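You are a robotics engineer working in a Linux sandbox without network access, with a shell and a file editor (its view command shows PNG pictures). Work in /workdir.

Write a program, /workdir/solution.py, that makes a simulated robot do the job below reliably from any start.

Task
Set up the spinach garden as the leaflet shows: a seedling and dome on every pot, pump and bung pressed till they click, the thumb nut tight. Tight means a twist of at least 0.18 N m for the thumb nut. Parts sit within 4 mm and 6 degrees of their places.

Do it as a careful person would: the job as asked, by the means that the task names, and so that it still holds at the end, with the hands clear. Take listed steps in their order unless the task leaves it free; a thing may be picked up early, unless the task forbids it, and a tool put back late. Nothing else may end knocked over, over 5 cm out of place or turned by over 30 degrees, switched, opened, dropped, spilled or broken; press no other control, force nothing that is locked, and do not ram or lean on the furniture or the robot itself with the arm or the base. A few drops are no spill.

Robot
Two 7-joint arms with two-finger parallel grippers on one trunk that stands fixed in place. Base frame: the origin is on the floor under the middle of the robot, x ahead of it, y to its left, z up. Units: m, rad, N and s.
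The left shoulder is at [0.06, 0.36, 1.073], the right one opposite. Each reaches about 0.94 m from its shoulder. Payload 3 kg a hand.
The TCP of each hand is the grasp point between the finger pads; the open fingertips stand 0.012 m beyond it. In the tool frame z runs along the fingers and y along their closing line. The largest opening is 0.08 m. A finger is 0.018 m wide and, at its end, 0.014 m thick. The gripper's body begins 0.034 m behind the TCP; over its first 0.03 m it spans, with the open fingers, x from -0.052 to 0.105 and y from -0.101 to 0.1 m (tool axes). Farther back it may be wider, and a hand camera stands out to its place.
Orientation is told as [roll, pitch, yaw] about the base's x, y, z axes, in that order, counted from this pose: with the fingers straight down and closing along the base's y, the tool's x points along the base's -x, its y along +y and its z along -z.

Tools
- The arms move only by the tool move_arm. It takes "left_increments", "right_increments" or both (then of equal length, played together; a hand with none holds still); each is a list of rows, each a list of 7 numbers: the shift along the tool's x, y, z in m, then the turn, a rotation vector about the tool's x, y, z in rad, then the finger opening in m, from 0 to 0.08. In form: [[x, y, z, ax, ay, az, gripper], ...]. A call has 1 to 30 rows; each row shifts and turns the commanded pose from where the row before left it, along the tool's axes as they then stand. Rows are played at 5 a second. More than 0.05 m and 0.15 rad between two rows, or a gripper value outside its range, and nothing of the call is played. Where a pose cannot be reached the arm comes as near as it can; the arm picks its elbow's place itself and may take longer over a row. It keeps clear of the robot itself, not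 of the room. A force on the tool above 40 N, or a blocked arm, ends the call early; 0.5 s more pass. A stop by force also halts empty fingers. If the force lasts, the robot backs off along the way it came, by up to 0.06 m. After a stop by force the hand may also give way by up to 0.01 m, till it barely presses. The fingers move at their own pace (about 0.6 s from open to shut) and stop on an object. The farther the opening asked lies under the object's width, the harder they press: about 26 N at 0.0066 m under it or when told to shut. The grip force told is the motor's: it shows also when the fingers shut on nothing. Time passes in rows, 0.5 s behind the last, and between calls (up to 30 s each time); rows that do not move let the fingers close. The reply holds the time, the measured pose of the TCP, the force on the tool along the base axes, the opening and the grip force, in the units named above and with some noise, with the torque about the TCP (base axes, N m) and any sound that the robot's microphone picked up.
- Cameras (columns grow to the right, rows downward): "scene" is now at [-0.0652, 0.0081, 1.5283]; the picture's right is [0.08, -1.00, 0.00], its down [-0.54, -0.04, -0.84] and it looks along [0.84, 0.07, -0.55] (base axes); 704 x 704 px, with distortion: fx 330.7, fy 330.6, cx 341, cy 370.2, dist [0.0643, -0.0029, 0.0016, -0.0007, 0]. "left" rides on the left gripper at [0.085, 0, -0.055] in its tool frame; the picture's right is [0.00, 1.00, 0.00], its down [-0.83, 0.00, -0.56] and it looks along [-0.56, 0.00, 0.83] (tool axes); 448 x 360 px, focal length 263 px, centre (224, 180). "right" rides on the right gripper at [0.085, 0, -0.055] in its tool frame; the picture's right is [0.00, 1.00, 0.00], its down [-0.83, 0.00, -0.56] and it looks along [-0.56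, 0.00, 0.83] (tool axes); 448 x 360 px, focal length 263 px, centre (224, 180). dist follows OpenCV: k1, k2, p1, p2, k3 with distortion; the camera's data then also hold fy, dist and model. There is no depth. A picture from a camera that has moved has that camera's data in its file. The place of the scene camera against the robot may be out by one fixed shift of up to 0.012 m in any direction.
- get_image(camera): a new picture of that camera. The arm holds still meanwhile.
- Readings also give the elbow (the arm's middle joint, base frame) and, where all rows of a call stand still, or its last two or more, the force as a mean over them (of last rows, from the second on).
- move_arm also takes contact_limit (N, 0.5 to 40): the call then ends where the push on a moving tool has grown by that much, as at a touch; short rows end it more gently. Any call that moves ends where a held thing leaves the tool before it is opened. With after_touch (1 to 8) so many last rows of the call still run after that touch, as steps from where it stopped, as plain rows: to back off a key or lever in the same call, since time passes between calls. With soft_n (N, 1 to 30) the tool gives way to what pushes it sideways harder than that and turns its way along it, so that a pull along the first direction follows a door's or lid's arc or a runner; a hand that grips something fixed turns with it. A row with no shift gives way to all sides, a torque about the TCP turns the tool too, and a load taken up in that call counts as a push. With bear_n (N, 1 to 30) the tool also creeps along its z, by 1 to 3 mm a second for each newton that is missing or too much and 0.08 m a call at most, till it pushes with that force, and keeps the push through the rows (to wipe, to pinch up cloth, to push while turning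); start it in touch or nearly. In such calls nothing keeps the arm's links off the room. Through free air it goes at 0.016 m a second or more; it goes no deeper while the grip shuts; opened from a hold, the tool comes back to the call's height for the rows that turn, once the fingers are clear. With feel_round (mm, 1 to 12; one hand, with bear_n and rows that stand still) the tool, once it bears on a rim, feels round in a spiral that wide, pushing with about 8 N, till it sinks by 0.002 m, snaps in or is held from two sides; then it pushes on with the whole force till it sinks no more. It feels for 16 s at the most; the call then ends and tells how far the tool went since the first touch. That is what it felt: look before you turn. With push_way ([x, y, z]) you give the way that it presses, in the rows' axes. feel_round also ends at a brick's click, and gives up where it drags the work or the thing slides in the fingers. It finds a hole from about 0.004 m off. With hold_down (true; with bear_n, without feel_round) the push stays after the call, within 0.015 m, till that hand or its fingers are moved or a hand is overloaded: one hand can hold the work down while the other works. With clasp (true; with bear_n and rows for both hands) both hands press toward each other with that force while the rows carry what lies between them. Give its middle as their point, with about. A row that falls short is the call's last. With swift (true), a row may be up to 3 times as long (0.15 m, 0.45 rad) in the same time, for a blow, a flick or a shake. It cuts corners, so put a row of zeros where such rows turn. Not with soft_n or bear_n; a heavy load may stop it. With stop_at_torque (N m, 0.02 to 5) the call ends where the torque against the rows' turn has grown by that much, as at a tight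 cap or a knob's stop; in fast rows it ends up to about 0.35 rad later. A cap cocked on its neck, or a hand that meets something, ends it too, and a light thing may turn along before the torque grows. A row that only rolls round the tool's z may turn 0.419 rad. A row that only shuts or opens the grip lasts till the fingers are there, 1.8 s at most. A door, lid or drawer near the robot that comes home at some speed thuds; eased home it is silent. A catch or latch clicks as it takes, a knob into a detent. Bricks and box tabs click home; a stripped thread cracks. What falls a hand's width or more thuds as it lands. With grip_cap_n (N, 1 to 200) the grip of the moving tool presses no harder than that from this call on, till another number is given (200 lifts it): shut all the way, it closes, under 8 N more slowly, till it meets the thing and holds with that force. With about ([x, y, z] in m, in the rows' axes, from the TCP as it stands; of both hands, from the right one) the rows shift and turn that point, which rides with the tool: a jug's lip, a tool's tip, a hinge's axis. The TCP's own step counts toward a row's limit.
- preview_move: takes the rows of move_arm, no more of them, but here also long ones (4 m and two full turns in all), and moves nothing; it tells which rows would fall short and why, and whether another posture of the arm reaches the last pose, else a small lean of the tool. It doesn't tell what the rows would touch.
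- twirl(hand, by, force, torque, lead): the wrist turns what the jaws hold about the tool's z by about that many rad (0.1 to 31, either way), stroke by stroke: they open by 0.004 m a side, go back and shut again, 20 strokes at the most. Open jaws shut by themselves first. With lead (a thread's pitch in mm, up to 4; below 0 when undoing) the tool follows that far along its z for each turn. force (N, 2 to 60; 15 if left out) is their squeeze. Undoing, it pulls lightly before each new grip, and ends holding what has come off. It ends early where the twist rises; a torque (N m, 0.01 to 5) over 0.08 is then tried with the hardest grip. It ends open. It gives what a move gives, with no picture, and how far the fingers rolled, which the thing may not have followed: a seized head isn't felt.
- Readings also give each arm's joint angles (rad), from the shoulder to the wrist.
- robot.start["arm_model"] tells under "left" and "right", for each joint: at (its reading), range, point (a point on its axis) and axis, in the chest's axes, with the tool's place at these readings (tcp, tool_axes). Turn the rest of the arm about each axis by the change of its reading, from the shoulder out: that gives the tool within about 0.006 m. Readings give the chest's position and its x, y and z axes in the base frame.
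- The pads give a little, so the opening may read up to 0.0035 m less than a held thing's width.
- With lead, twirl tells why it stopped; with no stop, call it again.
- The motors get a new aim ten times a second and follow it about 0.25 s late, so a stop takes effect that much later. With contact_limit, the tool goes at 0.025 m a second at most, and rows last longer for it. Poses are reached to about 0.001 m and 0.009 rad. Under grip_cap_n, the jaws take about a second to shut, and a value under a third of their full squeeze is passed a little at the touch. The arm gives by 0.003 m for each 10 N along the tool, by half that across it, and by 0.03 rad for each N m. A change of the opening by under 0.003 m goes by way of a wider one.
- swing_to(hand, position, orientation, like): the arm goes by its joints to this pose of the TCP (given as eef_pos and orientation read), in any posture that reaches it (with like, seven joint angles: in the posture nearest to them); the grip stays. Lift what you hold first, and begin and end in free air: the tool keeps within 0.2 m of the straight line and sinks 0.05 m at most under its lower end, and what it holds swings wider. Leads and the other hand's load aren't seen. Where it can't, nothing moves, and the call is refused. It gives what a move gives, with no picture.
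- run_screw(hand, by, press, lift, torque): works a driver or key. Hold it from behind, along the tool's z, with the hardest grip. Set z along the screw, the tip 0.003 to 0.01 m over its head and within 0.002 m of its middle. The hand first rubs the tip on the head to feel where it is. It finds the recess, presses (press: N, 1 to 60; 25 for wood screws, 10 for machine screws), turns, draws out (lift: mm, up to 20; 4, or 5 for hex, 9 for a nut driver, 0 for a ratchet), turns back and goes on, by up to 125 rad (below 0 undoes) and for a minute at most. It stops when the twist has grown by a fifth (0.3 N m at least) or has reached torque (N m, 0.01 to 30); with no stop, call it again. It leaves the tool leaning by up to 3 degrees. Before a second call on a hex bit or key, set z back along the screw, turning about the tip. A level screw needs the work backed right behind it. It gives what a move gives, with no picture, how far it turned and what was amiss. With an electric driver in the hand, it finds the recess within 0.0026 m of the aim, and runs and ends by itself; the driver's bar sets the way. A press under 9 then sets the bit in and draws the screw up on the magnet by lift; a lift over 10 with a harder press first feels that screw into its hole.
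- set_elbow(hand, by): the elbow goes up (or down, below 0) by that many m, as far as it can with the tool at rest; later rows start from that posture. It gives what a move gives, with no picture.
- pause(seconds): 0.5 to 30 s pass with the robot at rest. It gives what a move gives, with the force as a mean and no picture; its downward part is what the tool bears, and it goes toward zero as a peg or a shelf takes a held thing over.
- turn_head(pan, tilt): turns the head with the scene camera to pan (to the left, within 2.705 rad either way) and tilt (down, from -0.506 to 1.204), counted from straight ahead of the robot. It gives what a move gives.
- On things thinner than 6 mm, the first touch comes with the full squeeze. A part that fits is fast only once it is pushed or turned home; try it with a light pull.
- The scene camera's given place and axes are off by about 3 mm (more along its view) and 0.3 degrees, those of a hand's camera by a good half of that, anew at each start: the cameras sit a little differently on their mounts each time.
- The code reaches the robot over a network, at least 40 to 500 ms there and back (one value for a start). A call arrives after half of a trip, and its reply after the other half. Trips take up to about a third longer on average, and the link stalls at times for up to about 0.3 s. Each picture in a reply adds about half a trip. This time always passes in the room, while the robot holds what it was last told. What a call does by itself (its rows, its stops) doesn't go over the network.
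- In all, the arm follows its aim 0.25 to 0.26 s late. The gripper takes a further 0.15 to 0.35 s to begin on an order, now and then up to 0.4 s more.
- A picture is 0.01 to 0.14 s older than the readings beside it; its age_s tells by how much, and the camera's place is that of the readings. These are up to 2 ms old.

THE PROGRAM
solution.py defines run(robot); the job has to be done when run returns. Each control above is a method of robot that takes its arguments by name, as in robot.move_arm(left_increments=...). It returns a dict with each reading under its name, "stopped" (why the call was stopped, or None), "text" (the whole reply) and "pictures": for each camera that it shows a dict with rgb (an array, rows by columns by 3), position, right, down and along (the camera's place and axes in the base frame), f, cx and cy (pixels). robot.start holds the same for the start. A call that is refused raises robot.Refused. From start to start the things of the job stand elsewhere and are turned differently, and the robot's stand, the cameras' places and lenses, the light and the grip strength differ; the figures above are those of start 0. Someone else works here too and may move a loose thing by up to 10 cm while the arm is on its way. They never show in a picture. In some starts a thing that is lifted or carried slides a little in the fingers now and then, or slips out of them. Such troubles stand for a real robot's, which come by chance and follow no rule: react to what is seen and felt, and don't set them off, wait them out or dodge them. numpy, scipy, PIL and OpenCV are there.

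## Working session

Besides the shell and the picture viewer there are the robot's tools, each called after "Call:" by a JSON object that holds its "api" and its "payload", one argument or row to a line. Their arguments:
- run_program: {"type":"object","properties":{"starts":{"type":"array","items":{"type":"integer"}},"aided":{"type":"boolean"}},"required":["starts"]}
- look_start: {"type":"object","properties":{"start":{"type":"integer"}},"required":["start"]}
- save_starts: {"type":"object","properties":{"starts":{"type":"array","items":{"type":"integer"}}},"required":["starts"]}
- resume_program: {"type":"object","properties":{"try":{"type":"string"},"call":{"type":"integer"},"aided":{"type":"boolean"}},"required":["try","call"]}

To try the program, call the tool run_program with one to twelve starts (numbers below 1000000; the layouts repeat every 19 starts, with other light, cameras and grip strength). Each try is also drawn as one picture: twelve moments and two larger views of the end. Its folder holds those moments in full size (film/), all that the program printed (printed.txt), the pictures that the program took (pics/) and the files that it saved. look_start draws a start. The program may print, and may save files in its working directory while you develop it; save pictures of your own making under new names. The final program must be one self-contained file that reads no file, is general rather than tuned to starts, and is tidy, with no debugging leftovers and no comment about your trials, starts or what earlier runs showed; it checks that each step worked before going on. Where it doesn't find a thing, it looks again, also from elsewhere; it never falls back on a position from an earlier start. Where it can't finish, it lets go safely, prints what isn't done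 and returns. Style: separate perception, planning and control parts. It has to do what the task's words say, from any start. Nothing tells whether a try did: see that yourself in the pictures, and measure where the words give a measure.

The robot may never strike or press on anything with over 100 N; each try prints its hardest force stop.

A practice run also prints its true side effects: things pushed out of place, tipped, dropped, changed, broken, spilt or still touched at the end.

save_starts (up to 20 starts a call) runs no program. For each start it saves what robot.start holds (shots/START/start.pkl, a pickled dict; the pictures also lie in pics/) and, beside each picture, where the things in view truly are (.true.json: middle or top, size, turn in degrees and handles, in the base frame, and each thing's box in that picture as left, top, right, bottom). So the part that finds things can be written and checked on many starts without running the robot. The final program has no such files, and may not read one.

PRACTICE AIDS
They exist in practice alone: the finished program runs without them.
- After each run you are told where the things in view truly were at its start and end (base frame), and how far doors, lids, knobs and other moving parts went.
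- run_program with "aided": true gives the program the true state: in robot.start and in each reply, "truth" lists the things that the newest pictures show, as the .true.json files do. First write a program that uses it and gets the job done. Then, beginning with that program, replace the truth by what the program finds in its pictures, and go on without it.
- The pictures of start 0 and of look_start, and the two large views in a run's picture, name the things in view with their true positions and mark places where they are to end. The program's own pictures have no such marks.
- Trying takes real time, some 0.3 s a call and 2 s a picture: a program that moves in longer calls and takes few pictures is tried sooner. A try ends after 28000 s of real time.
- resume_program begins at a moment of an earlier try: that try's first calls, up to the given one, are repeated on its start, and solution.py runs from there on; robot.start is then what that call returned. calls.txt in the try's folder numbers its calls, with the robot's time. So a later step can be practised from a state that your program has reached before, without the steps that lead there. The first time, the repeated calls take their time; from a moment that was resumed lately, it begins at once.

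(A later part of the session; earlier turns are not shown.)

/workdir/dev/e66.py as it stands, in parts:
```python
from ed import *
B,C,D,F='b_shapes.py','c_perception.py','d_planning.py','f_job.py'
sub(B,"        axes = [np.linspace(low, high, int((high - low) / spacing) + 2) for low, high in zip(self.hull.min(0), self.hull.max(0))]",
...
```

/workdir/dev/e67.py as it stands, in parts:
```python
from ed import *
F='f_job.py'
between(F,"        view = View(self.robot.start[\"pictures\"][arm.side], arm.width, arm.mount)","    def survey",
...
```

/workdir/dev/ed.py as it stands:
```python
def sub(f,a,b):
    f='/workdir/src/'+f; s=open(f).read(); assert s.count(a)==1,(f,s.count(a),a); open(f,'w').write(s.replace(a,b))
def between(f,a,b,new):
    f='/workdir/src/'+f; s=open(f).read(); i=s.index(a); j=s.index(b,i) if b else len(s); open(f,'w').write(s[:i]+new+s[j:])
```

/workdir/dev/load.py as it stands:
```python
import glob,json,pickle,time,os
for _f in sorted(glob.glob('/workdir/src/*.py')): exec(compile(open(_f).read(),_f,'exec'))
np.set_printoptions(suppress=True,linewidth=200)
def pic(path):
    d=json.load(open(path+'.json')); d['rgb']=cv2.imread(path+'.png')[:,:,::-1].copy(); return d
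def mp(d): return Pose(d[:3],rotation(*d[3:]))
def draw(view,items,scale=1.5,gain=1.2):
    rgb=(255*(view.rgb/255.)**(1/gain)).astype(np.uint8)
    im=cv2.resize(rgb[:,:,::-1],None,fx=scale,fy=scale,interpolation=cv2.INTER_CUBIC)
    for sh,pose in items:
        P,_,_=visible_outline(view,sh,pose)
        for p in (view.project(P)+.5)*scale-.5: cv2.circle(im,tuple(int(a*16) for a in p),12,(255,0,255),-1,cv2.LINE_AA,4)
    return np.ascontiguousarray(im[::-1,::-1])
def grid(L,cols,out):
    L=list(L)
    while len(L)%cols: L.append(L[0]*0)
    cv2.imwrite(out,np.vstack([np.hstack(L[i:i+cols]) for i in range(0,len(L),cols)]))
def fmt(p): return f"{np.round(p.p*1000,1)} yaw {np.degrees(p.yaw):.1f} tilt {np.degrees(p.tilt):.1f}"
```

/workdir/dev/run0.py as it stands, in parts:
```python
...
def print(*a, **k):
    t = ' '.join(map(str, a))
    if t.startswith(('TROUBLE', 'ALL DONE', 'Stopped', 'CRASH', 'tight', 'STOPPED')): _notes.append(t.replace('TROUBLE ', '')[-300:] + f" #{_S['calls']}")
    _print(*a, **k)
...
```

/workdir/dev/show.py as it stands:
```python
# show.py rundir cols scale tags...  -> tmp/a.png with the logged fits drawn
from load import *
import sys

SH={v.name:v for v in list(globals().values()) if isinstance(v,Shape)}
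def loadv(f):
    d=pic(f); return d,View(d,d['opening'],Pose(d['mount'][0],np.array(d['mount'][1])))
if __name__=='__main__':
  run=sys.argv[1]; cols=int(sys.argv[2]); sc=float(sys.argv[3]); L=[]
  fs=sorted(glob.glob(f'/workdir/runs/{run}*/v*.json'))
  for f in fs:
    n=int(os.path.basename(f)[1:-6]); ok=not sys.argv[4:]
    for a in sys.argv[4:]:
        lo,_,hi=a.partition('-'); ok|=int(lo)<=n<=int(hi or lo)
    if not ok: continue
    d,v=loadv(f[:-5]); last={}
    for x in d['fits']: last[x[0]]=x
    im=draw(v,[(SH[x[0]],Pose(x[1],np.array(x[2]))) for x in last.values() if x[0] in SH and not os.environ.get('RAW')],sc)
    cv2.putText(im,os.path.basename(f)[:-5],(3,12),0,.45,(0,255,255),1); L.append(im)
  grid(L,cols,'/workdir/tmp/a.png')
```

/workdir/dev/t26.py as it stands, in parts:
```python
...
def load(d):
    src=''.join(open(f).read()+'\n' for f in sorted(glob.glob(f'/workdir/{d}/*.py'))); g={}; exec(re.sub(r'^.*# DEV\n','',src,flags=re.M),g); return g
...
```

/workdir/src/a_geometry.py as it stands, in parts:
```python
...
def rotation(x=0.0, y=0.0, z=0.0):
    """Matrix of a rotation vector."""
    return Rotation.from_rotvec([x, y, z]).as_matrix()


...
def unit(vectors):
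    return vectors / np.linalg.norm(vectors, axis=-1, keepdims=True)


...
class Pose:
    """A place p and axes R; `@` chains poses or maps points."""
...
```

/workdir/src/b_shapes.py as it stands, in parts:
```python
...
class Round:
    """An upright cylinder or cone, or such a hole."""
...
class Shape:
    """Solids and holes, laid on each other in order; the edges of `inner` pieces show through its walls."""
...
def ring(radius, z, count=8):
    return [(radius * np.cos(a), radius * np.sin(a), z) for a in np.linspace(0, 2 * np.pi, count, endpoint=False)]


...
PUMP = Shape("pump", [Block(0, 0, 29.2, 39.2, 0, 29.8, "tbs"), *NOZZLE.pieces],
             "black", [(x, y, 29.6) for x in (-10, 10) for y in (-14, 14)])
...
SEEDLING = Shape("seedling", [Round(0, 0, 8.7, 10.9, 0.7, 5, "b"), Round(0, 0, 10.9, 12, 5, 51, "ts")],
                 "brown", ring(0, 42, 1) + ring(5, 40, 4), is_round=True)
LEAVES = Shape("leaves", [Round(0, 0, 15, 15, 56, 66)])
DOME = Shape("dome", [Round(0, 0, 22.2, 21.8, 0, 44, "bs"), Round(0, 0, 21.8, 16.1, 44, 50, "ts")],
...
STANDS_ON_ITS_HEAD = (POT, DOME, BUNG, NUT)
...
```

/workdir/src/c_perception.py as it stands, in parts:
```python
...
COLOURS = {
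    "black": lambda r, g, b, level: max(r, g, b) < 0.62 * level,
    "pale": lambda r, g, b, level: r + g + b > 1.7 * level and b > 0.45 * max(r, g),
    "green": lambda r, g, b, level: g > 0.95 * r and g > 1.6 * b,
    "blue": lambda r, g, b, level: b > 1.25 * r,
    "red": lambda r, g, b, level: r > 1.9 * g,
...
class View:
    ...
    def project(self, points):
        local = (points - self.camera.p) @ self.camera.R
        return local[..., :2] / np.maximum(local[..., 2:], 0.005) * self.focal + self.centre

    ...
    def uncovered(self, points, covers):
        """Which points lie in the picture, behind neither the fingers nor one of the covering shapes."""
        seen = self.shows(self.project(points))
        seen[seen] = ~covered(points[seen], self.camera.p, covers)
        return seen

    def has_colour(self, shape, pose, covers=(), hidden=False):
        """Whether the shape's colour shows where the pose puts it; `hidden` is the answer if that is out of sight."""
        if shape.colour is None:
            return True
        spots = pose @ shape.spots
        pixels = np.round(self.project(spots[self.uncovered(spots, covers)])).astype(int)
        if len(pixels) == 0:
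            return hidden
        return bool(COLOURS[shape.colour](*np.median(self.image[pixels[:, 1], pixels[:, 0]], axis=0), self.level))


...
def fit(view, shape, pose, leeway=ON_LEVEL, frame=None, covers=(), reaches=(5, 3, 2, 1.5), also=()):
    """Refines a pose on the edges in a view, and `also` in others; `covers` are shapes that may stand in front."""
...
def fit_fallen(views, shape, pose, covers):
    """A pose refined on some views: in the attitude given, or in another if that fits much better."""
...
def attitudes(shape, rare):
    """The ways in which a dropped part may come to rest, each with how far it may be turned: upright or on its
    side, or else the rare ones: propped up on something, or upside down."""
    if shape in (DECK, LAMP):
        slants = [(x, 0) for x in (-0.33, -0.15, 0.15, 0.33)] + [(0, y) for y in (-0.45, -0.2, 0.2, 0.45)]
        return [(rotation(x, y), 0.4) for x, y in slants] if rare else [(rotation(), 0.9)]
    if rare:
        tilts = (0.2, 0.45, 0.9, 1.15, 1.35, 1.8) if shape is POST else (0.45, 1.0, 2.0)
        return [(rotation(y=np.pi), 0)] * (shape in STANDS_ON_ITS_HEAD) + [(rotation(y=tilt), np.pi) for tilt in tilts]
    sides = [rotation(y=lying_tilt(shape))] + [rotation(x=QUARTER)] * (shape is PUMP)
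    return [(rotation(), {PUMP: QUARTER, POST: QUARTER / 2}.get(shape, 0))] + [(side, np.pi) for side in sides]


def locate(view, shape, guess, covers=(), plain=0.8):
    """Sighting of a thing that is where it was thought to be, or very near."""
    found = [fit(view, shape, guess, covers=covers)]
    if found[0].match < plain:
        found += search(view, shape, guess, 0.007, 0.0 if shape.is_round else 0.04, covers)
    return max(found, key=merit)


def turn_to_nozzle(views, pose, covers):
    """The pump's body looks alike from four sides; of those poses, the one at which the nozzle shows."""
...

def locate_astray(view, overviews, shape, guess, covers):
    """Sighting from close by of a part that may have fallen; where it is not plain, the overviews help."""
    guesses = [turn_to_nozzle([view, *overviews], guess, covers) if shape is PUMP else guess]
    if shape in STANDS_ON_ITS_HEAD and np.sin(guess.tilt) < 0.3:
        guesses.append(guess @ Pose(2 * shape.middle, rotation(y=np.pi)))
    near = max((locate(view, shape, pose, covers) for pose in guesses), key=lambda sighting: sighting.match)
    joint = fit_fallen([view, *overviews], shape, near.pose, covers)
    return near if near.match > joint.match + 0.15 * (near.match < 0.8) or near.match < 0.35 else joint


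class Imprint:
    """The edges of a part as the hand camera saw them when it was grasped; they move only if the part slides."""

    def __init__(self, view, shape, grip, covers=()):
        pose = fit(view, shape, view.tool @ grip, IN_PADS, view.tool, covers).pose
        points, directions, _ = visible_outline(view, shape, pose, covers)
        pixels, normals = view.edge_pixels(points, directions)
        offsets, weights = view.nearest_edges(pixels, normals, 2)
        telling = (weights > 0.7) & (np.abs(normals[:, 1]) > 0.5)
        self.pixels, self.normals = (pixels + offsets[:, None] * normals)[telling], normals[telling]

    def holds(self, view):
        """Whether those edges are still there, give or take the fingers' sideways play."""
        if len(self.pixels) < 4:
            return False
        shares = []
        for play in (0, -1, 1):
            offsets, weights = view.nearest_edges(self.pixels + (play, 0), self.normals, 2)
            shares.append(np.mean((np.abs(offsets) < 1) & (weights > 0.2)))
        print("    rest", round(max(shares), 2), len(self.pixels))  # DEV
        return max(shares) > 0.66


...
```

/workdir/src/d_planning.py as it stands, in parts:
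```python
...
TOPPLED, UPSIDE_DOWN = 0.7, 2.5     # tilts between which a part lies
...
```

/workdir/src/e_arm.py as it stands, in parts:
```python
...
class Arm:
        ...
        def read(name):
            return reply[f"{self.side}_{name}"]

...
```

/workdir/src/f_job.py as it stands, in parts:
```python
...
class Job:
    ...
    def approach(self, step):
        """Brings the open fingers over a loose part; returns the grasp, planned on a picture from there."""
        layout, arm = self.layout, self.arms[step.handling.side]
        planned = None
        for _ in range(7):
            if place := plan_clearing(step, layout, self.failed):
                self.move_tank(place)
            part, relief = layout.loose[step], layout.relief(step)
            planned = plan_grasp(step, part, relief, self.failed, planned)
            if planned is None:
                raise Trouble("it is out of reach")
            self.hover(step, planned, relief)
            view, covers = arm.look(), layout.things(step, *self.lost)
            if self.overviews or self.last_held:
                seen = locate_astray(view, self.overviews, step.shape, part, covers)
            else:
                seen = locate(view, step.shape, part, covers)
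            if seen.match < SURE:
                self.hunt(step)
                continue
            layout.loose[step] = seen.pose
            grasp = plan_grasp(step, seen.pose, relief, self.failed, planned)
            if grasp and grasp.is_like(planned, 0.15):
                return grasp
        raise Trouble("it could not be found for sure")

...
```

```bash
cd /workdir; sed -n 378,425p runs/051_start209/printed.txt | cut -c1-170
```

```text
    fit seedling: [ 673.5 -306.6  749.2] y-1.2 t0.9 d[0.6 0.5 1.2] m0.63 v0.47
  #224 t363.9 r 2  p[673.5, -307.2, 819.8] o[0.004, -0.002, 1.551] F[-0.6, 0.3, 0.3] M[0.04, 0.01, -0.03] w22.6/12.1 ey-0.34 q[0.0, 0.6, -1.5] 
  #225 look v225r tool-reading [ 0.25 -0.04 -0.19] [-0.7  0.1  0.1]
    rest 1.0 8
  #226 t368.0 r 15  p[660.8, -6.2, 902.2] o[-0.004, -0.002, 1.548] F[-0.04, -0.06, 0.19] M[-0.01, -0.01, 0.0] w22.6/12.4 ey-0.24 q[-0.0, 0.9, -1.0] 
  #227 look v227r tool-reading [ 0.32 -0.23 -0.17] [-0.4 -0.1  0.6]
    rest 0.88 8
    fit tank with its deck: [641.5  19.  740. ] y-1.5 t0.0 d[0.4 0.5 0. ] m0.98 v0.34
    search r7 0.3s tank with its deck: [641.5  18.9 740. ] y-1.5 t0.0 d[0.4 0.4 0. ] m0.98 v0.35
    fit pot: [661.7  -9.6 781.8] y-1.5 t0.0 d[ 0.9 -0.   0. ] m0.86 v0.81
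  #228 t369.4 r 1  p[661.9, -6.5, 895.2] o[-0.006, -0.002, 1.55] F[0.1, 0.4, 0.0] M[0.03, 0.0, 0.0] w22.6/11.6 ey-0.24 q[-0.0, 0.9, -1.0] 
  #229 t375.5 r 30 {'contact_limit': 3.0} p[661.6, -9.2, 841.8] o[-0.004, -0.002, 1.55] F[0.2, -0.6, 0.0] M[-0.01, -0.01, 0.02] w22.6/11.7 ey-0.23 q[-0.0, 0.8, -1.0] ["st
gap seedling 3 1.3
  #230 t376.5 r 1 {'grip_cap_n': 200} p[661.6, -9.3, 841.8] o[-0.004, -0.002, 1.548] F[-0.41, 0.12, 0.03] M[-0.02, 0.01, -0.02] w37.5/0.1 ey-0.23 q[-0.0, 0.8, -1.0] 
  #231 t377.7 r 3  p[659.7, -9.0, 897.2] o[-0.004, -0.002, 1.548] F[0.7, 0.1, -0.1] M[0.01, 0.03, -0.04] w37.5/0.0 ey-0.24 q[-0.0, 0.9, -1.0] 
  #232 look v232r tool-reading [ 0.13 -0.11  0.08] [0.1 0.2 0.3]
    fit seedling: [662.5  -9.8 784.8] y-1.5 t0.0 d[ 0.8 -0.2  0. ] m0.48 v0.67
seen seedling 3 [ 0.8 -0.2  0. ] 0.0 0.48 0.67
TROUBLE seedling 3 it does not sit in its place
  #233 t378.6 r 1  p[658.4, -10.1, 928.0] o[-0.004, -0.002, 1.548] F[0.4, -0.1, -0.1] M[-0.02, -0.04, 0.03] w37.5/0.0 ey-0.25 q[-0.0, 0.9, -1.0] 
-- hover #233 [ 1.55 -0.   -0.  ] z 56 w 24.0 part [661.7  -9.6 784.8] y-1.5 t0.0 [False, 0, 0]
  #234 t380.6 r 6  p[661.0, -10.6, 885.8] o[-0.004, -0.002, 1.548] F[0.26, 0.46, -0.15] M[-0.01, -0.02, -0.01] w37.5/0.1 ey-0.24 q[-0.1, 0.9, -1.0] 
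  #235 look v235r tool-reading [ 0.29 -0.13 -0.27] [-0.4  0.2  0.8]
    fit seedling: [662.6  -8.8 784.8] y-1.5 t0.0 d[1.  0.8 0. ] m0.64 v0.64
    search r7 0.1s seedling: [662.6 -11.2 784.8] y-1.5 t0.0 d[ 1.  -1.6 -0. ] m0.56 v0.62
    fallen1 seedling: [662.6  -8.8 784.8] y-1.5 t0.0 d[ 0. -0.  0.] m0.66 v0.64
  #236 t381.6 r 1  p[662.0, -9.5, 875.2] o[-0.004, -0.002, 1.55] F[0.5, 0.5, 0.6] M[0.04, 0.0, -0.02] w37.5/0.0 ey-0.24 q[-0.1, 0.9, -1.0] 
  #237 t384.0 r 9 {'contact_limit': 3.0} p[662.5, -8.9, 840.7] o[-0.004, -0.002, 1.55] F[-0.4, 0.1, 0.1] M[-0.01, -0.03, 0.0] w37.5/0.1 ey-0.23 q[-0.1, 0.8, -1.0] 
  #238 t386.0 r 1 {'grip_cap_n': 12} p[662.5, -9.2, 840.3] o[0.004, -0.002, 1.541] F[-0.1, 0.03, 0.08] M[0.0, 0.0, -0.02] w22.9/12.1 ey-0.23 q[-0.1, 0.8, -1.0] 
  #239 look v239r tool-reading [ 0.12 -0.05 -0.39] [-0.6 -0.2 -0. ]
    fit seedling: [662.4  -5.6 786. ] y-1.5 t4.3 d[-0.   3.3  1.6] m0.62 v0.23
  #240 t387.4 r 6 {'contact_limit': 3.0} p[663.0, -9.0, 840.2] o[0.004, -0.002, 1.541] F[-0.2, -0.9, 0.8] M[-0.04, 0.02, -0.03] w22.9/12.4 ey-0.23 q[-0.1, 0.8, -1.0] ["st
gap seedling 3 -0.1
  #241 t388.4 r 1 {'grip_cap_n': 200} p[662.9, -9.1, 840.3] o[0.004, -0.002, 1.541] F[0.06, 0.25, -0.15] M[0.04, 0.02, 0.0] w37.9/0.1 ey-0.23 q[-0.1, 0.8, -1.0] 
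  #242 t389.5 r 3  p[662.7, -9.4, 898.0] o[0.004, -0.002, 1.541] F[1.2, 0.0, -0.8] M[0.0, -0.03, 0.0] w37.9/0.1 ey-0.24 q[-0.1, 0.9, -1.0] 
  #243 look v243r tool-reading [ 0.24 -0.26 -0.09] [-0.7 -0.  -0.3]
    fit seedling: [663.1 -10.3 784.8] y-1.5 t0.0 d[ 0.4 -1.5  0. ] m0.53 v0.66
seen seedling 3 [ 0.4 -1.5  0. ] 0.0 0.53 0.66
== review (after call 243)
  #244 t391.9 r 7  p[638.2, 1.1, 961.6] o[0.002, -0.107, 0.991] F[0.5, -0.4, 0.5] M[0.05, 0.01, 0.01] w80.2/0.1 ey-0.25 q[0.0, 0.8, -0.5] 
  #245 t393.4 r 5  p[611.6, 11.7, 960.6] o[0.002, -0.215, 0.435] F[-0.3, -0.4, -0.4] M[0.01, 0.02, 0.0] w80.2/0.0 ey-0.24 q[-0.0, 0.6, 0.2] 
  #246 t395.4 r 7  p[591.5, 21.2, 960.6] o[0.002, -0.297, -0.001] F[-0.47, -0.23, 0.17] M[-0.04, -0.01, 0.02] w80.2/0.0 ey-0.23 q[-0.2, 0.6, 0.8] 
  #247 look v247r tool-reading [ 0.5   0.08 -0.21] [-0.3  0.3 -0.2]
    fit level stick: [605.8  94.5 763.5] y-1.5 t0.0 d[ 0.4 -0.4 -0. ] m0.98 v0.52
seen level stick [ 0.4 -0.4 -0. ] 0.0 0.98 0.52
    fit bung: [601.9 -55.2 806.2] y-1.5 t0.0 d[ 0.3 -0.2  0. ] m0.99 v1.00
seen bung [ 0.3 -0.2  0. ] 0.0 0.99 1.0
    fit seedling: [663.9 103.9 784.8] y-1.5 t0.0 d[ 0.2  1.5 -0. ] m0.75 v0.57
```

```bash
cd /workdir; cat runs/04[5-8]*/printed.txt runs/05*/printed.txt 2>/dev/null | grep "^seen" | python3 -c "
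import sys,re,collections,numpy as np
D=collections.defaultdict(list)
for l in sys.stdin:
    n=l.split('[')[0][5:].strip().rstrip('1234 '); m=float(l.split()[-2]); D[n].append(m)
for n,L in D.items(): print(n,len(L),sorted(L)[:14],np.median(L))
"
cd dev; cat > e68.py <<'E'
from ed import *
sub('c_perception.py','''"black": lambda r, g, b, level: max(r, g, b) < 0.62 * level,''',
 '''"black": lambda r, g, b, level: max(r, g, b) < 0.62 * level and g * g < 1.2 * (r + 4) * (b + 4),''')
sub('c_perception.py','''        spots = pose @ shape.spots
        pixels = np.round(self.project(spots[self.uncovered(spots, covers)])).astype(int)
        if len(pixels) == 0:
            return hidden
        return bool(COLOURS[shape.colour](*np.median(self.image[pixels[:, 1], pixels[:, 0]], axis=0), self.level))
''','''        colours = self.colours(pose @ shape.spots, covers)
        return bool(COLOURS[shape.colour](*np.median(colours, axis=0), self.level)) if len(colours) else hidden
''')
sub('c_perception.py','''    def has_colour(self''','''    def colours(self, points, covers):
        """The picture's colours at those of some points that are uncovered."""
        pixels = np.round(self.project(points[self.uncovered(points, covers)])).astype(int)
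        return self.image[pixels[:, 1], pixels[:, 0]]

    def has_colour(self''')
sub('c_perception.py','''        return [(rotation(y=np.pi), 0)] * (shape in STANDS_ON_ITS_HEAD) + [(rotation(y=tilt), np.pi) for tilt in tilts]
''','''        slants = [rotation(y=tilt) for tilt in tilts] + [rotation(x=tilt) for tilt in tilts] * (shape is PUMP)
        return [(rotation(y=np.pi), 0)] * (shape in STANDS_ON_ITS_HEAD) + [(slant, np.pi) for slant in slants]
''')
between('c_perception.py','def locate_astray','class Imprint','''def leaf_green(view, pose, covers):
    """How deep a green shows where a seedling's pose puts its leaves: 1 on leaves, a half if they are out of sight."""
    red, green, blue = view.colours(pose @ LEAVES.spots, [*covers, (SEEDLING, pose)]).T + 8
    if len(green) < len(LEAVES.spots) / 4:
        return 0.5
    return float(np.percentile(np.log(green ** 3 / (red ** 2 * blue)), 97)) / 1.5


def locate_astray(view, overviews, shape, guess, covers):
    """Sighting from close by of a part that may have fallen; where it is not plain, the overviews help.

    A part that looks much alike from both ends is tried either way round.
    """
    def evidence(sighting):
        return sighting.match + (0.6 * leaf_green(view, sighting.pose, covers) if shape is SEEDLING else 0)

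    guesses = [turn_to_nozzle([view, *overviews], guess, covers) if shape is PUMP else guess]
    if guess.tilt > 0.7 if shape is SEEDLING else shape in STANDS_ON_ITS_HEAD and np.sin(guess.tilt) < 0.3:
        guesses.append(guess @ Pose(2 * shape.middle, rotation(y=np.pi)))
    near = max((locate(view, shape, pose, covers) for pose in guesses), key=evidence)
    joint = fit_fallen([view, *overviews], shape, near.pose, covers)
    return near if near.match > joint.match + 0.15 * (near.match < 0.8) or near.match < 0.35 else joint


''')
sub('b_shapes.py','''LEAVES = Shape("leaves", [Round(0, 0, 15, 15, 56, 66)])''',
'''LEAVES = Shape("leaves", [Round(0, 0, 15, 15, 56, 66)], "green",
               [spot for radius in (1, 3, 6, 9, 12) for z in (56, 59, 62, 65) for spot in ring(radius, z, 12)])''')
sub('f_job.py','''            if self.overviews or self.last_held:
''','''            if self.overviews or self.last_held or (step.shape is SEEDLING and part.tilt > TOPPLED):
''')
E
cat ed.py
```

```text
pump 42 [0.72, 0.73, 0.73, 0.74, 0.74, 0.74, 0.76, 0.76, 0.76, 0.76, 0.76, 0.78, 0.79, 0.81] 0.835
deck 40 [0.64, 0.77, 0.8, 0.81, 0.82, 0.84, 0.86, 0.86, 0.87, 0.87, 0.89, 0.89, 0.9, 0.9] 0.91
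level stick 149 [0.24, 0.4, 0.52, 0.69, 0.73, 0.73, 0.73, 0.77, 0.77, 0.78, 0.78, 0.78, 0.78, 0.78] 0.96
bung 138 [0.42, 0.79, 0.81, 0.81, 0.83, 0.84, 0.84, 0.85, 0.85, 0.86, 0.86, 0.86, 0.86, 0.88] 0.98
pot 188 [0.72, 0.73, 0.73, 0.73, 0.74, 0.74, 0.74, 0.74, 0.75, 0.75, 0.75, 0.76, 0.76, 0.76] 0.81
seedling 183 [0.39, 0.48, 0.5, 0.51, 0.51, 0.52, 0.53, 0.53, 0.54, 0.54, 0.54, 0.54, 0.54, 0.54] 0.66
dome 420 [0.5, 0.52, 0.53, 0.53, 0.53, 0.54, 0.55, 0.56, 0.57, 0.57, 0.58, 0.58, 0.59, 0.6] 0.83
post 36 [0.57, 0.69, 0.77, 0.8, 0.84, 0.85, 0.85, 0.86, 0.86, 0.87, 0.88, 0.88, 0.89, 0.9] 0.91
lamp 67 [0.69, 0.78, 0.79, 0.8, 0.81, 0.82, 0.83, 0.84, 0.85, 0.85, 0.85, 0.86, 0.86, 0.86] 0.92
thumb nut 64 [0.47, 0.48, 0.5, 0.52, 0.52, 0.53, 0.54, 0.54, 0.54, 0.55, 0.55, 0.56, 0.56, 0.57] 0.725
def sub(f,a,b):
    f='/workdir/src/'+f; s=open(f).read(); assert s.count(a)==1,(f,s.count(a),a); open(f,'w').write(s.replace(a,b))
def between(f,a,b,new):
    f='/workdir/src/'+f; s=open(f).read(); i=s.index(a); j=s.index(b,i) if b else len(s); open(f,'w').write(s[:i]+new+s[j:])
```

```bash
cd /workdir; cp -r src src_old10; cd dev; python3 - <<'E'
s=open('e68.py').read()
s=s.replace('''    if guess.tilt > 0.7 if shape is SEEDLING else shape in STANDS_ON_ITS_HEAD and np.sin(guess.tilt) < 0.3:
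''','''    slant = np.sin(guess.tilt)
    if (shape is SEEDLING and slant > 0.6) or (shape in STANDS_ON_ITS_HEAD and slant < 0.3):
''')
open('e68.py','w').write(s)
E
python3 e68.py; cat > t46.py <<'E'
from show import *
import pickle
cases=pickle.load(open('lying.pkl','rb'))
for f,p,R,m in cases:
    d,v=loadv(f); pose=Pose(p,np.array(R))
    if any(x[4].startswith('search r180') for x in d['fits']) or d['opening']<.03: continue
    a=locate_astray(v,[],SEEDLING,pose,[]); b=locate_astray(v,[],SEEDLING,pose@Pose(2*SEEDLING.middle,rotation(y=np.pi)),[])
    o=a.pose@Pose(2*SEEDLING.middle,rotation(y=np.pi))
    print(f[14:], [ 'same' if s.pose.R[:,2]@pose.R[:,2]>0 else 'FLIP' for s in (a,b)], round(a.match,2), round(fit(v,SEEDLING,o).match,2), round(leaf_green(v,a.pose,[]),2), round(leaf_green(v,o,[]),2))
E
python3 t46.py | grep -v 032_
```

```text
043_start2/v255r ['same', 'same'] 0.65 0.56 0.81 0.37
043_start2/v271r ['same', 'same'] 0.81 0.61 1.23 0.3
043_start5/v242r ['same', 'same'] 0.89 0.64 0.94 -0.11
043_start5/v258r ['same', 'same'] 0.85 0.56 1.0 0.23
043_start5/v263r ['same', 'same'] 0.81 0.52 0.93 0.23
043_start8/v301r ['same', 'same'] 0.72 0.57 1.05 -0.02
043_start8/v303r ['same', 'same'] 0.77 0.58 1.11 -0.02
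043_start8/v316r ['same', 'same'] 0.93 0.58 0.92 0.31
043_start8/v321r ['same', 'same'] 0.71 0.52 1.03 0.31
045_start6/v350r ['same', 'same'] 0.79 0.73 0.88 -0.02
045_start6/v355r ['same', 'same'] 0.83 0.73 0.87 -0.02
045_start6/v361r ['same', 'same'] 0.72 0.62 0.92 -0.04
045_start6/v373r ['same', 'same'] 0.89 0.59 1.07 -0.02
045_start6/v379r ['same', 'same'] 0.8 0.56 0.87 -0.02
045_start6/v386r ['same', 'same'] 0.64 0.62 1.03 -0.02
045_start6/v397r ['same', 'same'] 0.81 0.48 0.89 -0.04
047_start203/v395r ['same', 'same'] 0.86 0.62 0.96 0.34
047_start203/v400r ['same', 'same'] 0.81 0.57 1.06 0.34
047_start207/v472r ['same', 'same'] 0.84 0.51 1.26 0.6
047_start207/v486r ['same', 'same'] 0.9 0.69 1.14 0.33
051_start209/v326r ['FLIP', 'FLIP'] 0.69 0.54 0.76 0.3
051_start211/v242r ['FLIP', 'FLIP'] 0.63 0.66 1.0 0.38
051_start211/v256r ['FLIP', 'FLIP'] 0.72 0.75 1.12 0.4
051_start213/v240r ['same', 'same'] 0.58 0.43 1.0 0.27
051_start213/v252r ['same', 'same'] 0.84 0.67 0.84 0.27
```

```bash
cd /workdir/dev; cat > t47.py <<'E'
from show import *
L=[]
for d in sorted(glob.glob('/workdir/runs/0[45]*')):
    for f in sorted(glob.glob(d+'/v*r.json')):
        m=json.load(open(f))
        if any(x[4].startswith('search r180') for x in m.get('fits',[])): continue
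        fs=[x for x in m.get('fits',[]) if x[0] in('dome','pot','bung','thumb nut','level stick') and abs(np.array(x[2])[2][2])<.5 and x[3]>.5]
        if not fs or m['opening']<SH[fs[-1][0]].hull[:,1].max()*2+.004: continue
        x=fs[-1]; sh=SH[x[0]]; _,v=loadv(f[:-5]); pose=Pose(x[1],np.array(x[2]))
        R=pose.R@rotation(y=np.pi)
        k=np.cross(R[:,2],(0,0,1)); R=rotation(*(unit(k)*(Pose(R=R).tilt-pose.tilt)))@R
        o=Pose(pose@sh.middle-R@sh.middle,R)
        a,b=locate(v,sh,pose),locate(v,sh,o)
        if b.match>a.match-.1: print(f[14:-5],x[0],round(np.degrees(pose.tilt)),round(np.degrees(o.tilt)),round(a.match,2),round(b.match,2),flush=True)
        L.append(x[0])
import collections; print(collections.Counter(L))
E
timeout 200 python3 t47.py
```

```text
043_start8/v115r bung 64 64 0.63 0.58
047_start201/v696r dome 116 116 0.32 0.31
047_start202/v295r bung 85 85 0.48 0.47
047_start202/v323r bung 85 85 0.37 0.37
047_start204/v185r level stick 78 78 0.51 0.48
047_start205/v196r level stick 85 85 0.19 0.19
047_start205/v202r level stick 93 93 0.5 0.64
Counter({'level stick': 45, 'dome': 9, 'bung': 4})
```

```bash
cd /workdir; cat build.py | head -50; ls runs/051_start210/state* runs/051_start211/state* runs/051_start213/state* | tr '\n' ' '; grep -n "DROPPED" -B2 runs/051_start211/printed.txt | cut -c1-100 | head; python3 build.py dev state=runs/051_start210/state_pump.json "stop=deck"
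```

```text
"""build.py [dev [runner=run0] [state=runs/..json] [stop=name] [drop=name:share]]"""
import glob,sys,json,re
src=''.join(open(f).read().rstrip('\n')+'\n\n\n' for f in sorted(glob.glob('/workdir/src/*.py'))).rstrip('\n')+'\n'
if 'dev' in sys.argv:
    a=dict(x.split('=') for x in sys.argv[2:])
    st=json.load(open(a['state'])) if 'state' in a else None
    src+=open('/workdir/dev/hooks.py').read()+f"STATE={st!r}\nSTOP={a.get('stop')!r}\nDROP={a.get('drop')!r}\n"+open(f"/workdir/dev/{a.get('runner','run0')}.py").read()
    if st: print('resume at call',st['calls'])
else:
    src=re.sub(r'^.*# DEV\n','',src,flags=re.M)
compile(src,'solution.py','exec'); open('/workdir/solution.py','w').write(src); print(len(src.split('\n')),'lines')
runs/051_start210/state_pump.json runs/051_start211/state_bung.json runs/051_start211/state_deck.json runs/051_start211/state_levelstick.json runs/051_start211/state_pot1.json runs/051_start211/state_pot2.json runs/051_start211/state_pot3.json runs/051_start211/state_pot4.json runs/051_start211/state_pump.json runs/051_start211/state_seedling1.json runs/051_start211/state_seedling2.json runs/051_start211/state_seedling3.json runs/051_start211/state_seedling4.json runs/051_start213/state_bung.json runs/051_start213/state_deck.json runs/051_start213/state_dome1.json runs/051_start213/state_dome2.json runs/051_start213/state_dome3.json runs/051_start213/state_dome4.json runs/051_start213/state_lamp.json runs/051_start213/state_levelstick.json runs/051_start213/state_post.json runs/051_start213/state_pot1.json runs/051_start213/state_pot2.json runs/051_start213/state_pot3.json runs/051_start213/state_pot4.json runs/051_start213/state_pump.json runs/051_start213/state_seedling1.json runs/051_start213/state_seedling2.json runs/051_start213/state_seedling3.json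 runs/051_start213/state_seedling4.json runs/051_start213/state_thumbnut.json 37-    rest 1.0 34
38-  #24 t51.2 r 13  p[779.8, -100.6, 875.9] o[-0.002, 0.002, 0.019] F[-0.14, 0.06, 0.07] M[-0.02, -
39:TROUBLE pump DROPPED at 0.56
--
388-    rest 1.0 10
389-  #222 t384.5 r 5  p[677.4, -327.5, 832.9] o[0.0, 0.002, 1.583] F[-0.37, 0.38, 0.05] M[0.01, 0.0
390:TROUBLE seedling 4 DROPPED at 0.24
--
683-Not done: seedling 4, dome 1, dome 2, dome 3, dome 4, post, lamp, thumb nut
684-================================================================================================
resume at call 13
2185 lines
```

Call:
{"api": "resume_program", "payload": {
  "try": "051_start210",
  "call": 25,
  "aided": true
}}

```text
start 210: the program ran to its end; ended at 194 s after 56 calls; force stops 0; side effects: none; picture: runs/052_start210/film.png
truly, at the start (base frame, m): garden tank middle [0.828, 0.06, 0.778], turned -83.0 degrees; planting deck middle [0.673, 0.374, 0.77], turned -96.0 degrees; net pot middle [0.6, -0.19, 0.77], turned -84.0 degrees; spinach seedling middle [0.667, -0.182, 0.781], turned -84.0 degrees; seedling dome middle [0.734, -0.175, 0.773], turned -84.0 degrees; net pot middle [0.608, -0.257, 0.77], turned -84.0 degrees; spinach seedling middle [0.674, -0.25, 0.781], turned -84.0 degrees; seedling dome middle [0.742, -0.242, 0.773], turned -84.0 degrees; net pot middle [0.615, -0.325, 0.77], turned -84.0 degrees; spinach seedling middle [0.682, -0.317, 0.781], turned -84.0 degrees; seedling dome middle [0.749, -0.31, 0.773], turned -84.0 degrees; net pot middle [0.623, -0.393, 0.77], turned -84.0 degrees; spinach seedling middle [0.69, -0.385, 0.781], turned -84.0 degrees; seedling dome middle [0.757, -0.377, 0.773], turned -84.0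 degrees; level stick middle [0.802, -0.167, 0.781], turned -84.0 degrees; lamp post middle [0.88, -0.261, 0.85], turned -84.0 degrees
truly, at the end (base frame, m): garden tank middle [0.658, 0.01, 0.778], turned -90.0 degrees; planting deck middle [0.673, 0.374, 0.77], turned -96.0 degrees; net pot middle [0.6, -0.19, 0.77], turned -84.0 degrees; spinach seedling middle [0.667, -0.182, 0.781], turned -84.0 degrees; seedling dome middle [0.734, -0.175, 0.773], turned -84.0 degrees; net pot middle [0.608, -0.257, 0.77], turned -84.0 degrees; spinach seedling middle [0.674, -0.25, 0.781], turned -84.0 degrees; seedling dome middle [0.742, -0.242, 0.773], turned -84.0 degrees; net pot middle [0.615, -0.325, 0.77], turned -84.0 degrees; spinach seedling middle [0.682, -0.317, 0.781], turned -84.0 degrees; seedling dome middle [0.749, -0.31, 0.773], turned -84.0 degrees; net pot middle [0.623, -0.393, 0.77], turned -84.0 degrees; spinach seedling middle [0.69, -0.385, 0.781], turned -84.0 degrees; seedling dome middle [0.757, -0.377, 0.773], turned -84.0 degrees; level stick middle [0.802, -0.167, 0.781], turned -84.0 degrees; lamp post middle [0.88, -0.261, 0.85], turned -84.0 degrees
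] o[-0.002, 0.004, 1.567] F[-0.13, -0.21, -0.28] M[0.02, 0.02, 0.03] w79.9/0.1 ey-0.33 q[0.0, 1.0, -1.4] 
  #69 look v069r tool-reading [ 0.22 -0.13 -0.25] [-0.1  1.3 -1.9]
    fit pump: [607.9   8.2 748. ] y-1.0 t0.0 d[ 1.4 -1.9  0. ] m0.87 v0.75
seen pump [ 1.4 -1.9  0. ] 0.0 0.87 0.75
== review (after call 69)
== deck (after call 69)
STOPPED as asked
The garden is set up.
======================================================================================================================================================================================================================================================================================================================================================================================================================================================================================================================================================================================================================================================================================================================================================================================================================================================================================================================================================================================================================================================================================================================================================================================================================================================================================================================================================================================================================================================================================================================================================================================================================================================================================================================================================================================================================================================================================================================================================================================================================================================================================================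==============================================================================
STOPPED as asked #69
```

```bash
cd /workdir; grep -E "^--|TROUBLE|seen|gap" runs/052_start210/printed.txt | cut -c1-160; python3 build.py dev state=runs/051_start211/state_seedling4.json "stop=dome 1"
```

```text
-- hover #13 [0.11 0.   0.  ] z 44 w 9.8 part [ 822.9 -370.6  748. ] y6.3 t0.0 [False, 0, 0]
-- hunt #15
-- hover #21 [1.66 0.6  0.  ] z 15 w 29.7 part [ 801.6 -213.   764.5] y-174.8 t57.3 [False, 0, 0]
-- set_down #34
-- hover #40 [ 3.34  0.   -0.  ] z 44 w 9.8 part [ 822.7 -370.6  748. ] y-157.5 t0.0 [False, 0, 0]
gap pump 0.3
seen pump [ 1.4 -1.9  0. ] 0.0 0.87 0.75
resume at call 213
2185 lines
```

Call:
{"api": "resume_program", "payload": {
  "try": "051_start211",
  "call": 223,
  "aided": true
}}

```text
start 211: the program ran to its end; ended at 566 s after 98 calls; force stops 0; side effects: none; picture: runs/053_start211/film.png
truly, at the start (base frame, m): garden tank middle [0.815, -0.005, 0.778], turned -87.0 degrees; planting deck middle [0.666, 0.312, 0.77], turned -89.0 degrees; net pot middle [0.612, -0.189, 0.77], turned -89.0 degrees; spinach seedling middle [0.679, -0.188, 0.781], turned -89.0 degrees; seedling dome middle [0.747, -0.187, 0.773], turned -89.0 degrees; net pot middle [0.613, -0.257, 0.77], turned -89.0 degrees; spinach seedling middle [0.68, -0.256, 0.781], turned -89.0 degrees; seedling dome middle [0.748, -0.255, 0.773], turned -89.0 degrees; net pot middle [0.614, -0.325, 0.77], turned -89.0 degrees; spinach seedling middle [0.681, -0.324, 0.781], turned -89.0 degrees; seedling dome middle [0.749, -0.323, 0.773], turned -89.0 degrees; net pot middle [0.615, -0.393, 0.77], turned -89.0 degrees; spinach seedling middle [0.682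, -0.392, 0.781], turned -89.0 degrees; seedling dome middle [0.75, -0.391, 0.773], turned -89.0 degrees; level stick middle [0.815, -0.186, 0.781], turned -89.0 degrees; lamp post middle [0.884, -0.287, 0.85], turned -89.0 degrees
truly, at the end (base frame, m): garden tank middle [0.662, -0.005, 0.778], turned -89.0 degrees; planting deck middle [0.648, -0.006, 0.82], turned -89.0 degrees; net pot middle [0.667, 0.079, 0.804], turned -89.0 degrees; spinach seedling middle [0.667, 0.079, 0.819], turned -89.0 degrees; seedling dome middle [0.747, -0.187, 0.773], turned -89.0 degrees; net pot middle [0.667, 0.023, 0.804], turned -89.0 degrees; spinach seedling middle [0.668, 0.023, 0.819], turned -89.0 degrees; seedling dome middle [0.748, -0.255, 0.773], turned -89.0 degrees; net pot middle [0.668, -0.033, 0.804], turned -89.0 degrees; spinach seedling middle [0.668, -0.032, 0.819], turned -89.0 degrees; seedling dome middle [0.749, -0.323, 0.773], turned -89.0 degrees; net pot middle [0.669, -0.089, 0.804], turned -89.0 degrees; spinach seedling middle [0.668, -0.088, 0.819], turned -62.0 degrees; seedling dome middle [0.75, -0.391, 0.773], turned -89.0 degrees; level stick middle [0.609, 0.069, 0.797], turned -89.0 degrees; lamp post middle [0.884, -0.287, 0.85], turned -89.0 degrees
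[0.0, 0.8, -0.2] 
  #310 t563.8 r 5  p[651.7, -199.7, 1030.8] o[0.002, -0.087, 1.128] F[-0.3, 0.6, 0.0] M[-0.02, 0.01, -0.05] w79.4/0.1 ey-0.32 q[0.1, 1.0, -0.9] 
  #311 t565.9 r 7  p[673.4, -275.4, 1030.4] o[-0.003, 0.003, 1.573] F[-0.07, -0.01, 0.0] M[0.03, -0.02, 0.02] w79.4/0.1 ey-0.34 q[-0.0, 1.0, -1.4] 
== dome 1 (after call 311)
STOPPED as asked
The garden is set up.
=======================================================================================================================================================================================================================================================================================================================================================================================================================================================================================================================================================================================================================================================================================================================================================================================================================================================================================================================================================================================================================================================================================================================================================================================================================================================================================================================================================================================================================================================================================================================================================================================================================================================================================================================================================================================================================================================================================================================================================================================================================================================================================================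=============================================================================
STOPPED as asked #311
```

```bash
cd /workdir; grep -E "^--|TROUBLE|seen|gap|TRUE" runs/053_start211/printed.txt | cut -c1-160; python3 build.py dev state=runs/051_start213/state_thumbnut.json
```

```text
-- hover #213 [ 1.58  0.   -0.  ] z 56 w 24.0 part [ 682.2 -393.5  748. ] y0.8 t0.0 [False, 0, 0]
   TRUE spinach seedling [0.76, -0.467, 0.752] 155.0 88
-- hunt #215
   TRUE spinach seedling [0.76, -0.467, 0.752] 155.0 88
   TRUE spinach seedling [0.76, -0.467, 0.752] 155.0 88
-- hover #223 [-1.97  0.    0.  ] z 30 w 21.8 part [ 773.9 -438.7  749.8] y-113.0 t90.0 [False, 0, 0]
   TRUE spinach seedling [0.76, -0.467, 0.752] 155.0 88
-- hover #226 [-2.  0.  0.] z 46 w 21.8 part [ 774.9 -436.4  749.8] y-114.4 t90.0 [False, 0, 0]
   TRUE spinach seedling [0.76, -0.467, 0.752] 155.0 88
   TRUE spinach seedling [0.761, -0.467, 0.752] 157.0 88
   TRUE spinach seedling [0.761, -0.468, 0.767] 157.0 88
-- set_down #234
-- hover #249 [1.57 0.8  0.  ] z 46 w 21.8 part [ 625.2 -420.2  760. ] y90.0 t90.0 [False, 0, 32]
   TRUE spinach seedling [0.625, -0.387, 0.76] 2.0 88
   TRUE spinach seedling [0.626, -0.387, 0.76] 1.0 87
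   TRUE spinach seedling [0.626, -0.387, 0.775] 1.0 87
-- set_down #258
-- hover #269 [-1.96  0.    0.  ] z 56 w 24.0 part [ 625.2 -394.4  747.3] y157.7 t0.0 [False, 0, 0]
gap seedling 4 1.6
seen seedling 4 [-1.  -1.4 -0. ] 0.0 0.66 0.67
seen level stick [0.9 0.4 0. ] 0.0 0.98 0.53
seen bung [ 0.6 -0.3  0. ] 0.0 0.94 0.99
seen seedling 1 [ 1.5  1.8 -0. ] 0.0 0.8 0.58
seen seedling 2 [ 2.   1.4 -0. ] 0.0 0.72 0.61
seen seedling 3 [ 1.7  1.5 -0. ] 0.0 0.77 0.59
seen seedling 4 [ 0.9  0.5 -0. ] 0.0 0.81 0.57
resume at call 446
2185 lines
```

Call:
{"api": "resume_program", "payload": {
  "try": "051_start213",
  "call": 458,
  "aided": true
}}

```text
start 213: the program ran to its end; ended at 970 s after 63 calls; force stops 0; side effects: none; picture: runs/054_start213/film.png
truly, at the start (base frame, m): garden tank middle [0.818, 0.033, 0.778], turned -63.0 degrees; planting deck middle [0.705, 0.342, 0.77], turned -89.0 degrees; net pot middle [0.609, -0.219, 0.77], turned -90.0 degrees; spinach seedling middle [0.676, -0.219, 0.781], turned -90.0 degrees; seedling dome middle [0.744, -0.219, 0.773], turned -90.0 degrees; net pot middle [0.609, -0.287, 0.77], turned -90.0 degrees; spinach seedling middle [0.676, -0.287, 0.781], turned -90.0 degrees; seedling dome middle [0.744, -0.287, 0.773], turned -90.0 degrees; net pot middle [0.609, -0.355, 0.77], turned -90.0 degrees; spinach seedling middle [0.676, -0.355, 0.781], turned -90.0 degrees; seedling dome middle [0.744, -0.355, 0.773], turned -90.0 degrees; net pot middle [0.609, -0.423, 0.77], turned -90.0 degrees; spinach seedling middle [0.676, -0.423, 0.781], turned -90.0 degrees; seedling dome middle [0.744, -0.423, 0.773], turned -90.0 degrees; level stick middle [0.812, -0.219, 0.781], turned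 -90.0 degrees; lamp post middle [0.879, -0.321, 0.85], turned -90.0 degrees
truly, at the end (base frame, m): garden tank middle [0.657, -0.03, 0.778], turned -89.0 degrees; planting deck middle [0.641, -0.03, 0.82], turned -89.0 degrees; net pot middle [0.66, 0.054, 0.804], turned -89.0 degrees; spinach seedling middle [0.66, 0.055, 0.819], turned -89.0 degrees; seedling dome middle [0.659, 0.055, 0.842], turned -89.0 degrees; net pot middle [0.661, -0.001, 0.804], turned -89.0 degrees; spinach seedling middle [0.661, -0.001, 0.819], turned -89.0 degrees; seedling dome middle [0.66, -0.001, 0.842], turned -89.0 degrees; net pot middle [0.662, -0.057, 0.804], turned -89.0 degrees; spinach seedling middle [0.662, -0.056, 0.819], turned -89.0 degrees; seedling dome middle [0.662, -0.058, 0.842], turned -89.0 degrees; net pot middle [0.662, -0.113, 0.804], turned -89.0 degrees; spinach seedling middle [0.661, -0.112, 0.819], turned 137.0 degrees; seedling dome middle [0.661, -0.113, 0.842], turned -86.0 degrees; level stick middle [0.603, 0.046, 0.797], turned -90.0 degrees; lamp post middle [0.728, -0.029, 0.868], turned -89.0 degrees
===============================================================================================================================================================================================================================================================================================================================================================================================================================================================================================================================================================================================================================================================================================================================================================================================================================================================================================================================================================================================================================================================================================================================================================================================================================================================================================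=======================================================================================================================================================================================================================================================================================================================================================================================================================================================================================================================================================================================================================================================================================================================================================================================================================================
thumb nut the hand met something #466; thumb nut the hand met something #470; thumb nut the hand met something #474; thumb nut the hand met something #478; thumb nut the hand met something #482; thumb nut the hand met something #486; thumb nut the hand met something #490; thumb nut the hand met something #494; thumb nut the hand met something #498; thumb nut the hand met something #502; Stopped at the thumb nut: the hand met something. #508
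```

```bash
cd /workdir; grep -E "^--|TROUBLE|seen|gap|TRUE|tight" runs/054_start213/printed.txt | cut -c1-160
```

```text
-- hover #446 [0. 0. 0.] z 17 w 28.8 part [ 810.8 -353.2  748. ] y0.2 t0.0 [False, 0, 0]
   TRUE grow light hood [0.684, -0.029, 0.947] -89.0 4
-- hunt #449
   TRUE grow light hood [0.684, -0.029, 0.947] -89.0 4
   TRUE grow light hood [0.684, -0.029, 0.947] -89.0 4
-- move_tank #463 [615.  -32.8 740. ] y0.4 t0.0
TROUBLE thumb nut the hand met something
-- move_tank #467 [615.  -32.8 740. ] y0.4 t0.0
TROUBLE thumb nut the hand met something
-- move_tank #471 [615.  -32.8 740. ] y0.4 t0.0
TROUBLE thumb nut the hand met something
-- move_tank #475 [615.  -32.8 740. ] y0.4 t0.0
TROUBLE thumb nut the hand met something
-- move_tank #479 [615.  -32.8 740. ] y0.4 t0.0
TROUBLE thumb nut the hand met something
-- move_tank #483 [615.  -32.8 740. ] y0.4 t0.0
TROUBLE thumb nut the hand met something
-- move_tank #487 [615.  -32.8 740. ] y0.4 t0.0
TROUBLE thumb nut the hand met something
-- move_tank #491 [615.  -32.8 740. ] y0.4 t0.0
TROUBLE thumb nut the hand met something
-- move_tank #495 [615.  -32.8 740. ] y0.4 t0.0
TROUBLE thumb nut the hand met something
-- move_tank #499 [615.  -32.8 740. ] y0.4 t0.0
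TROUBLE thumb nut the hand met something
```

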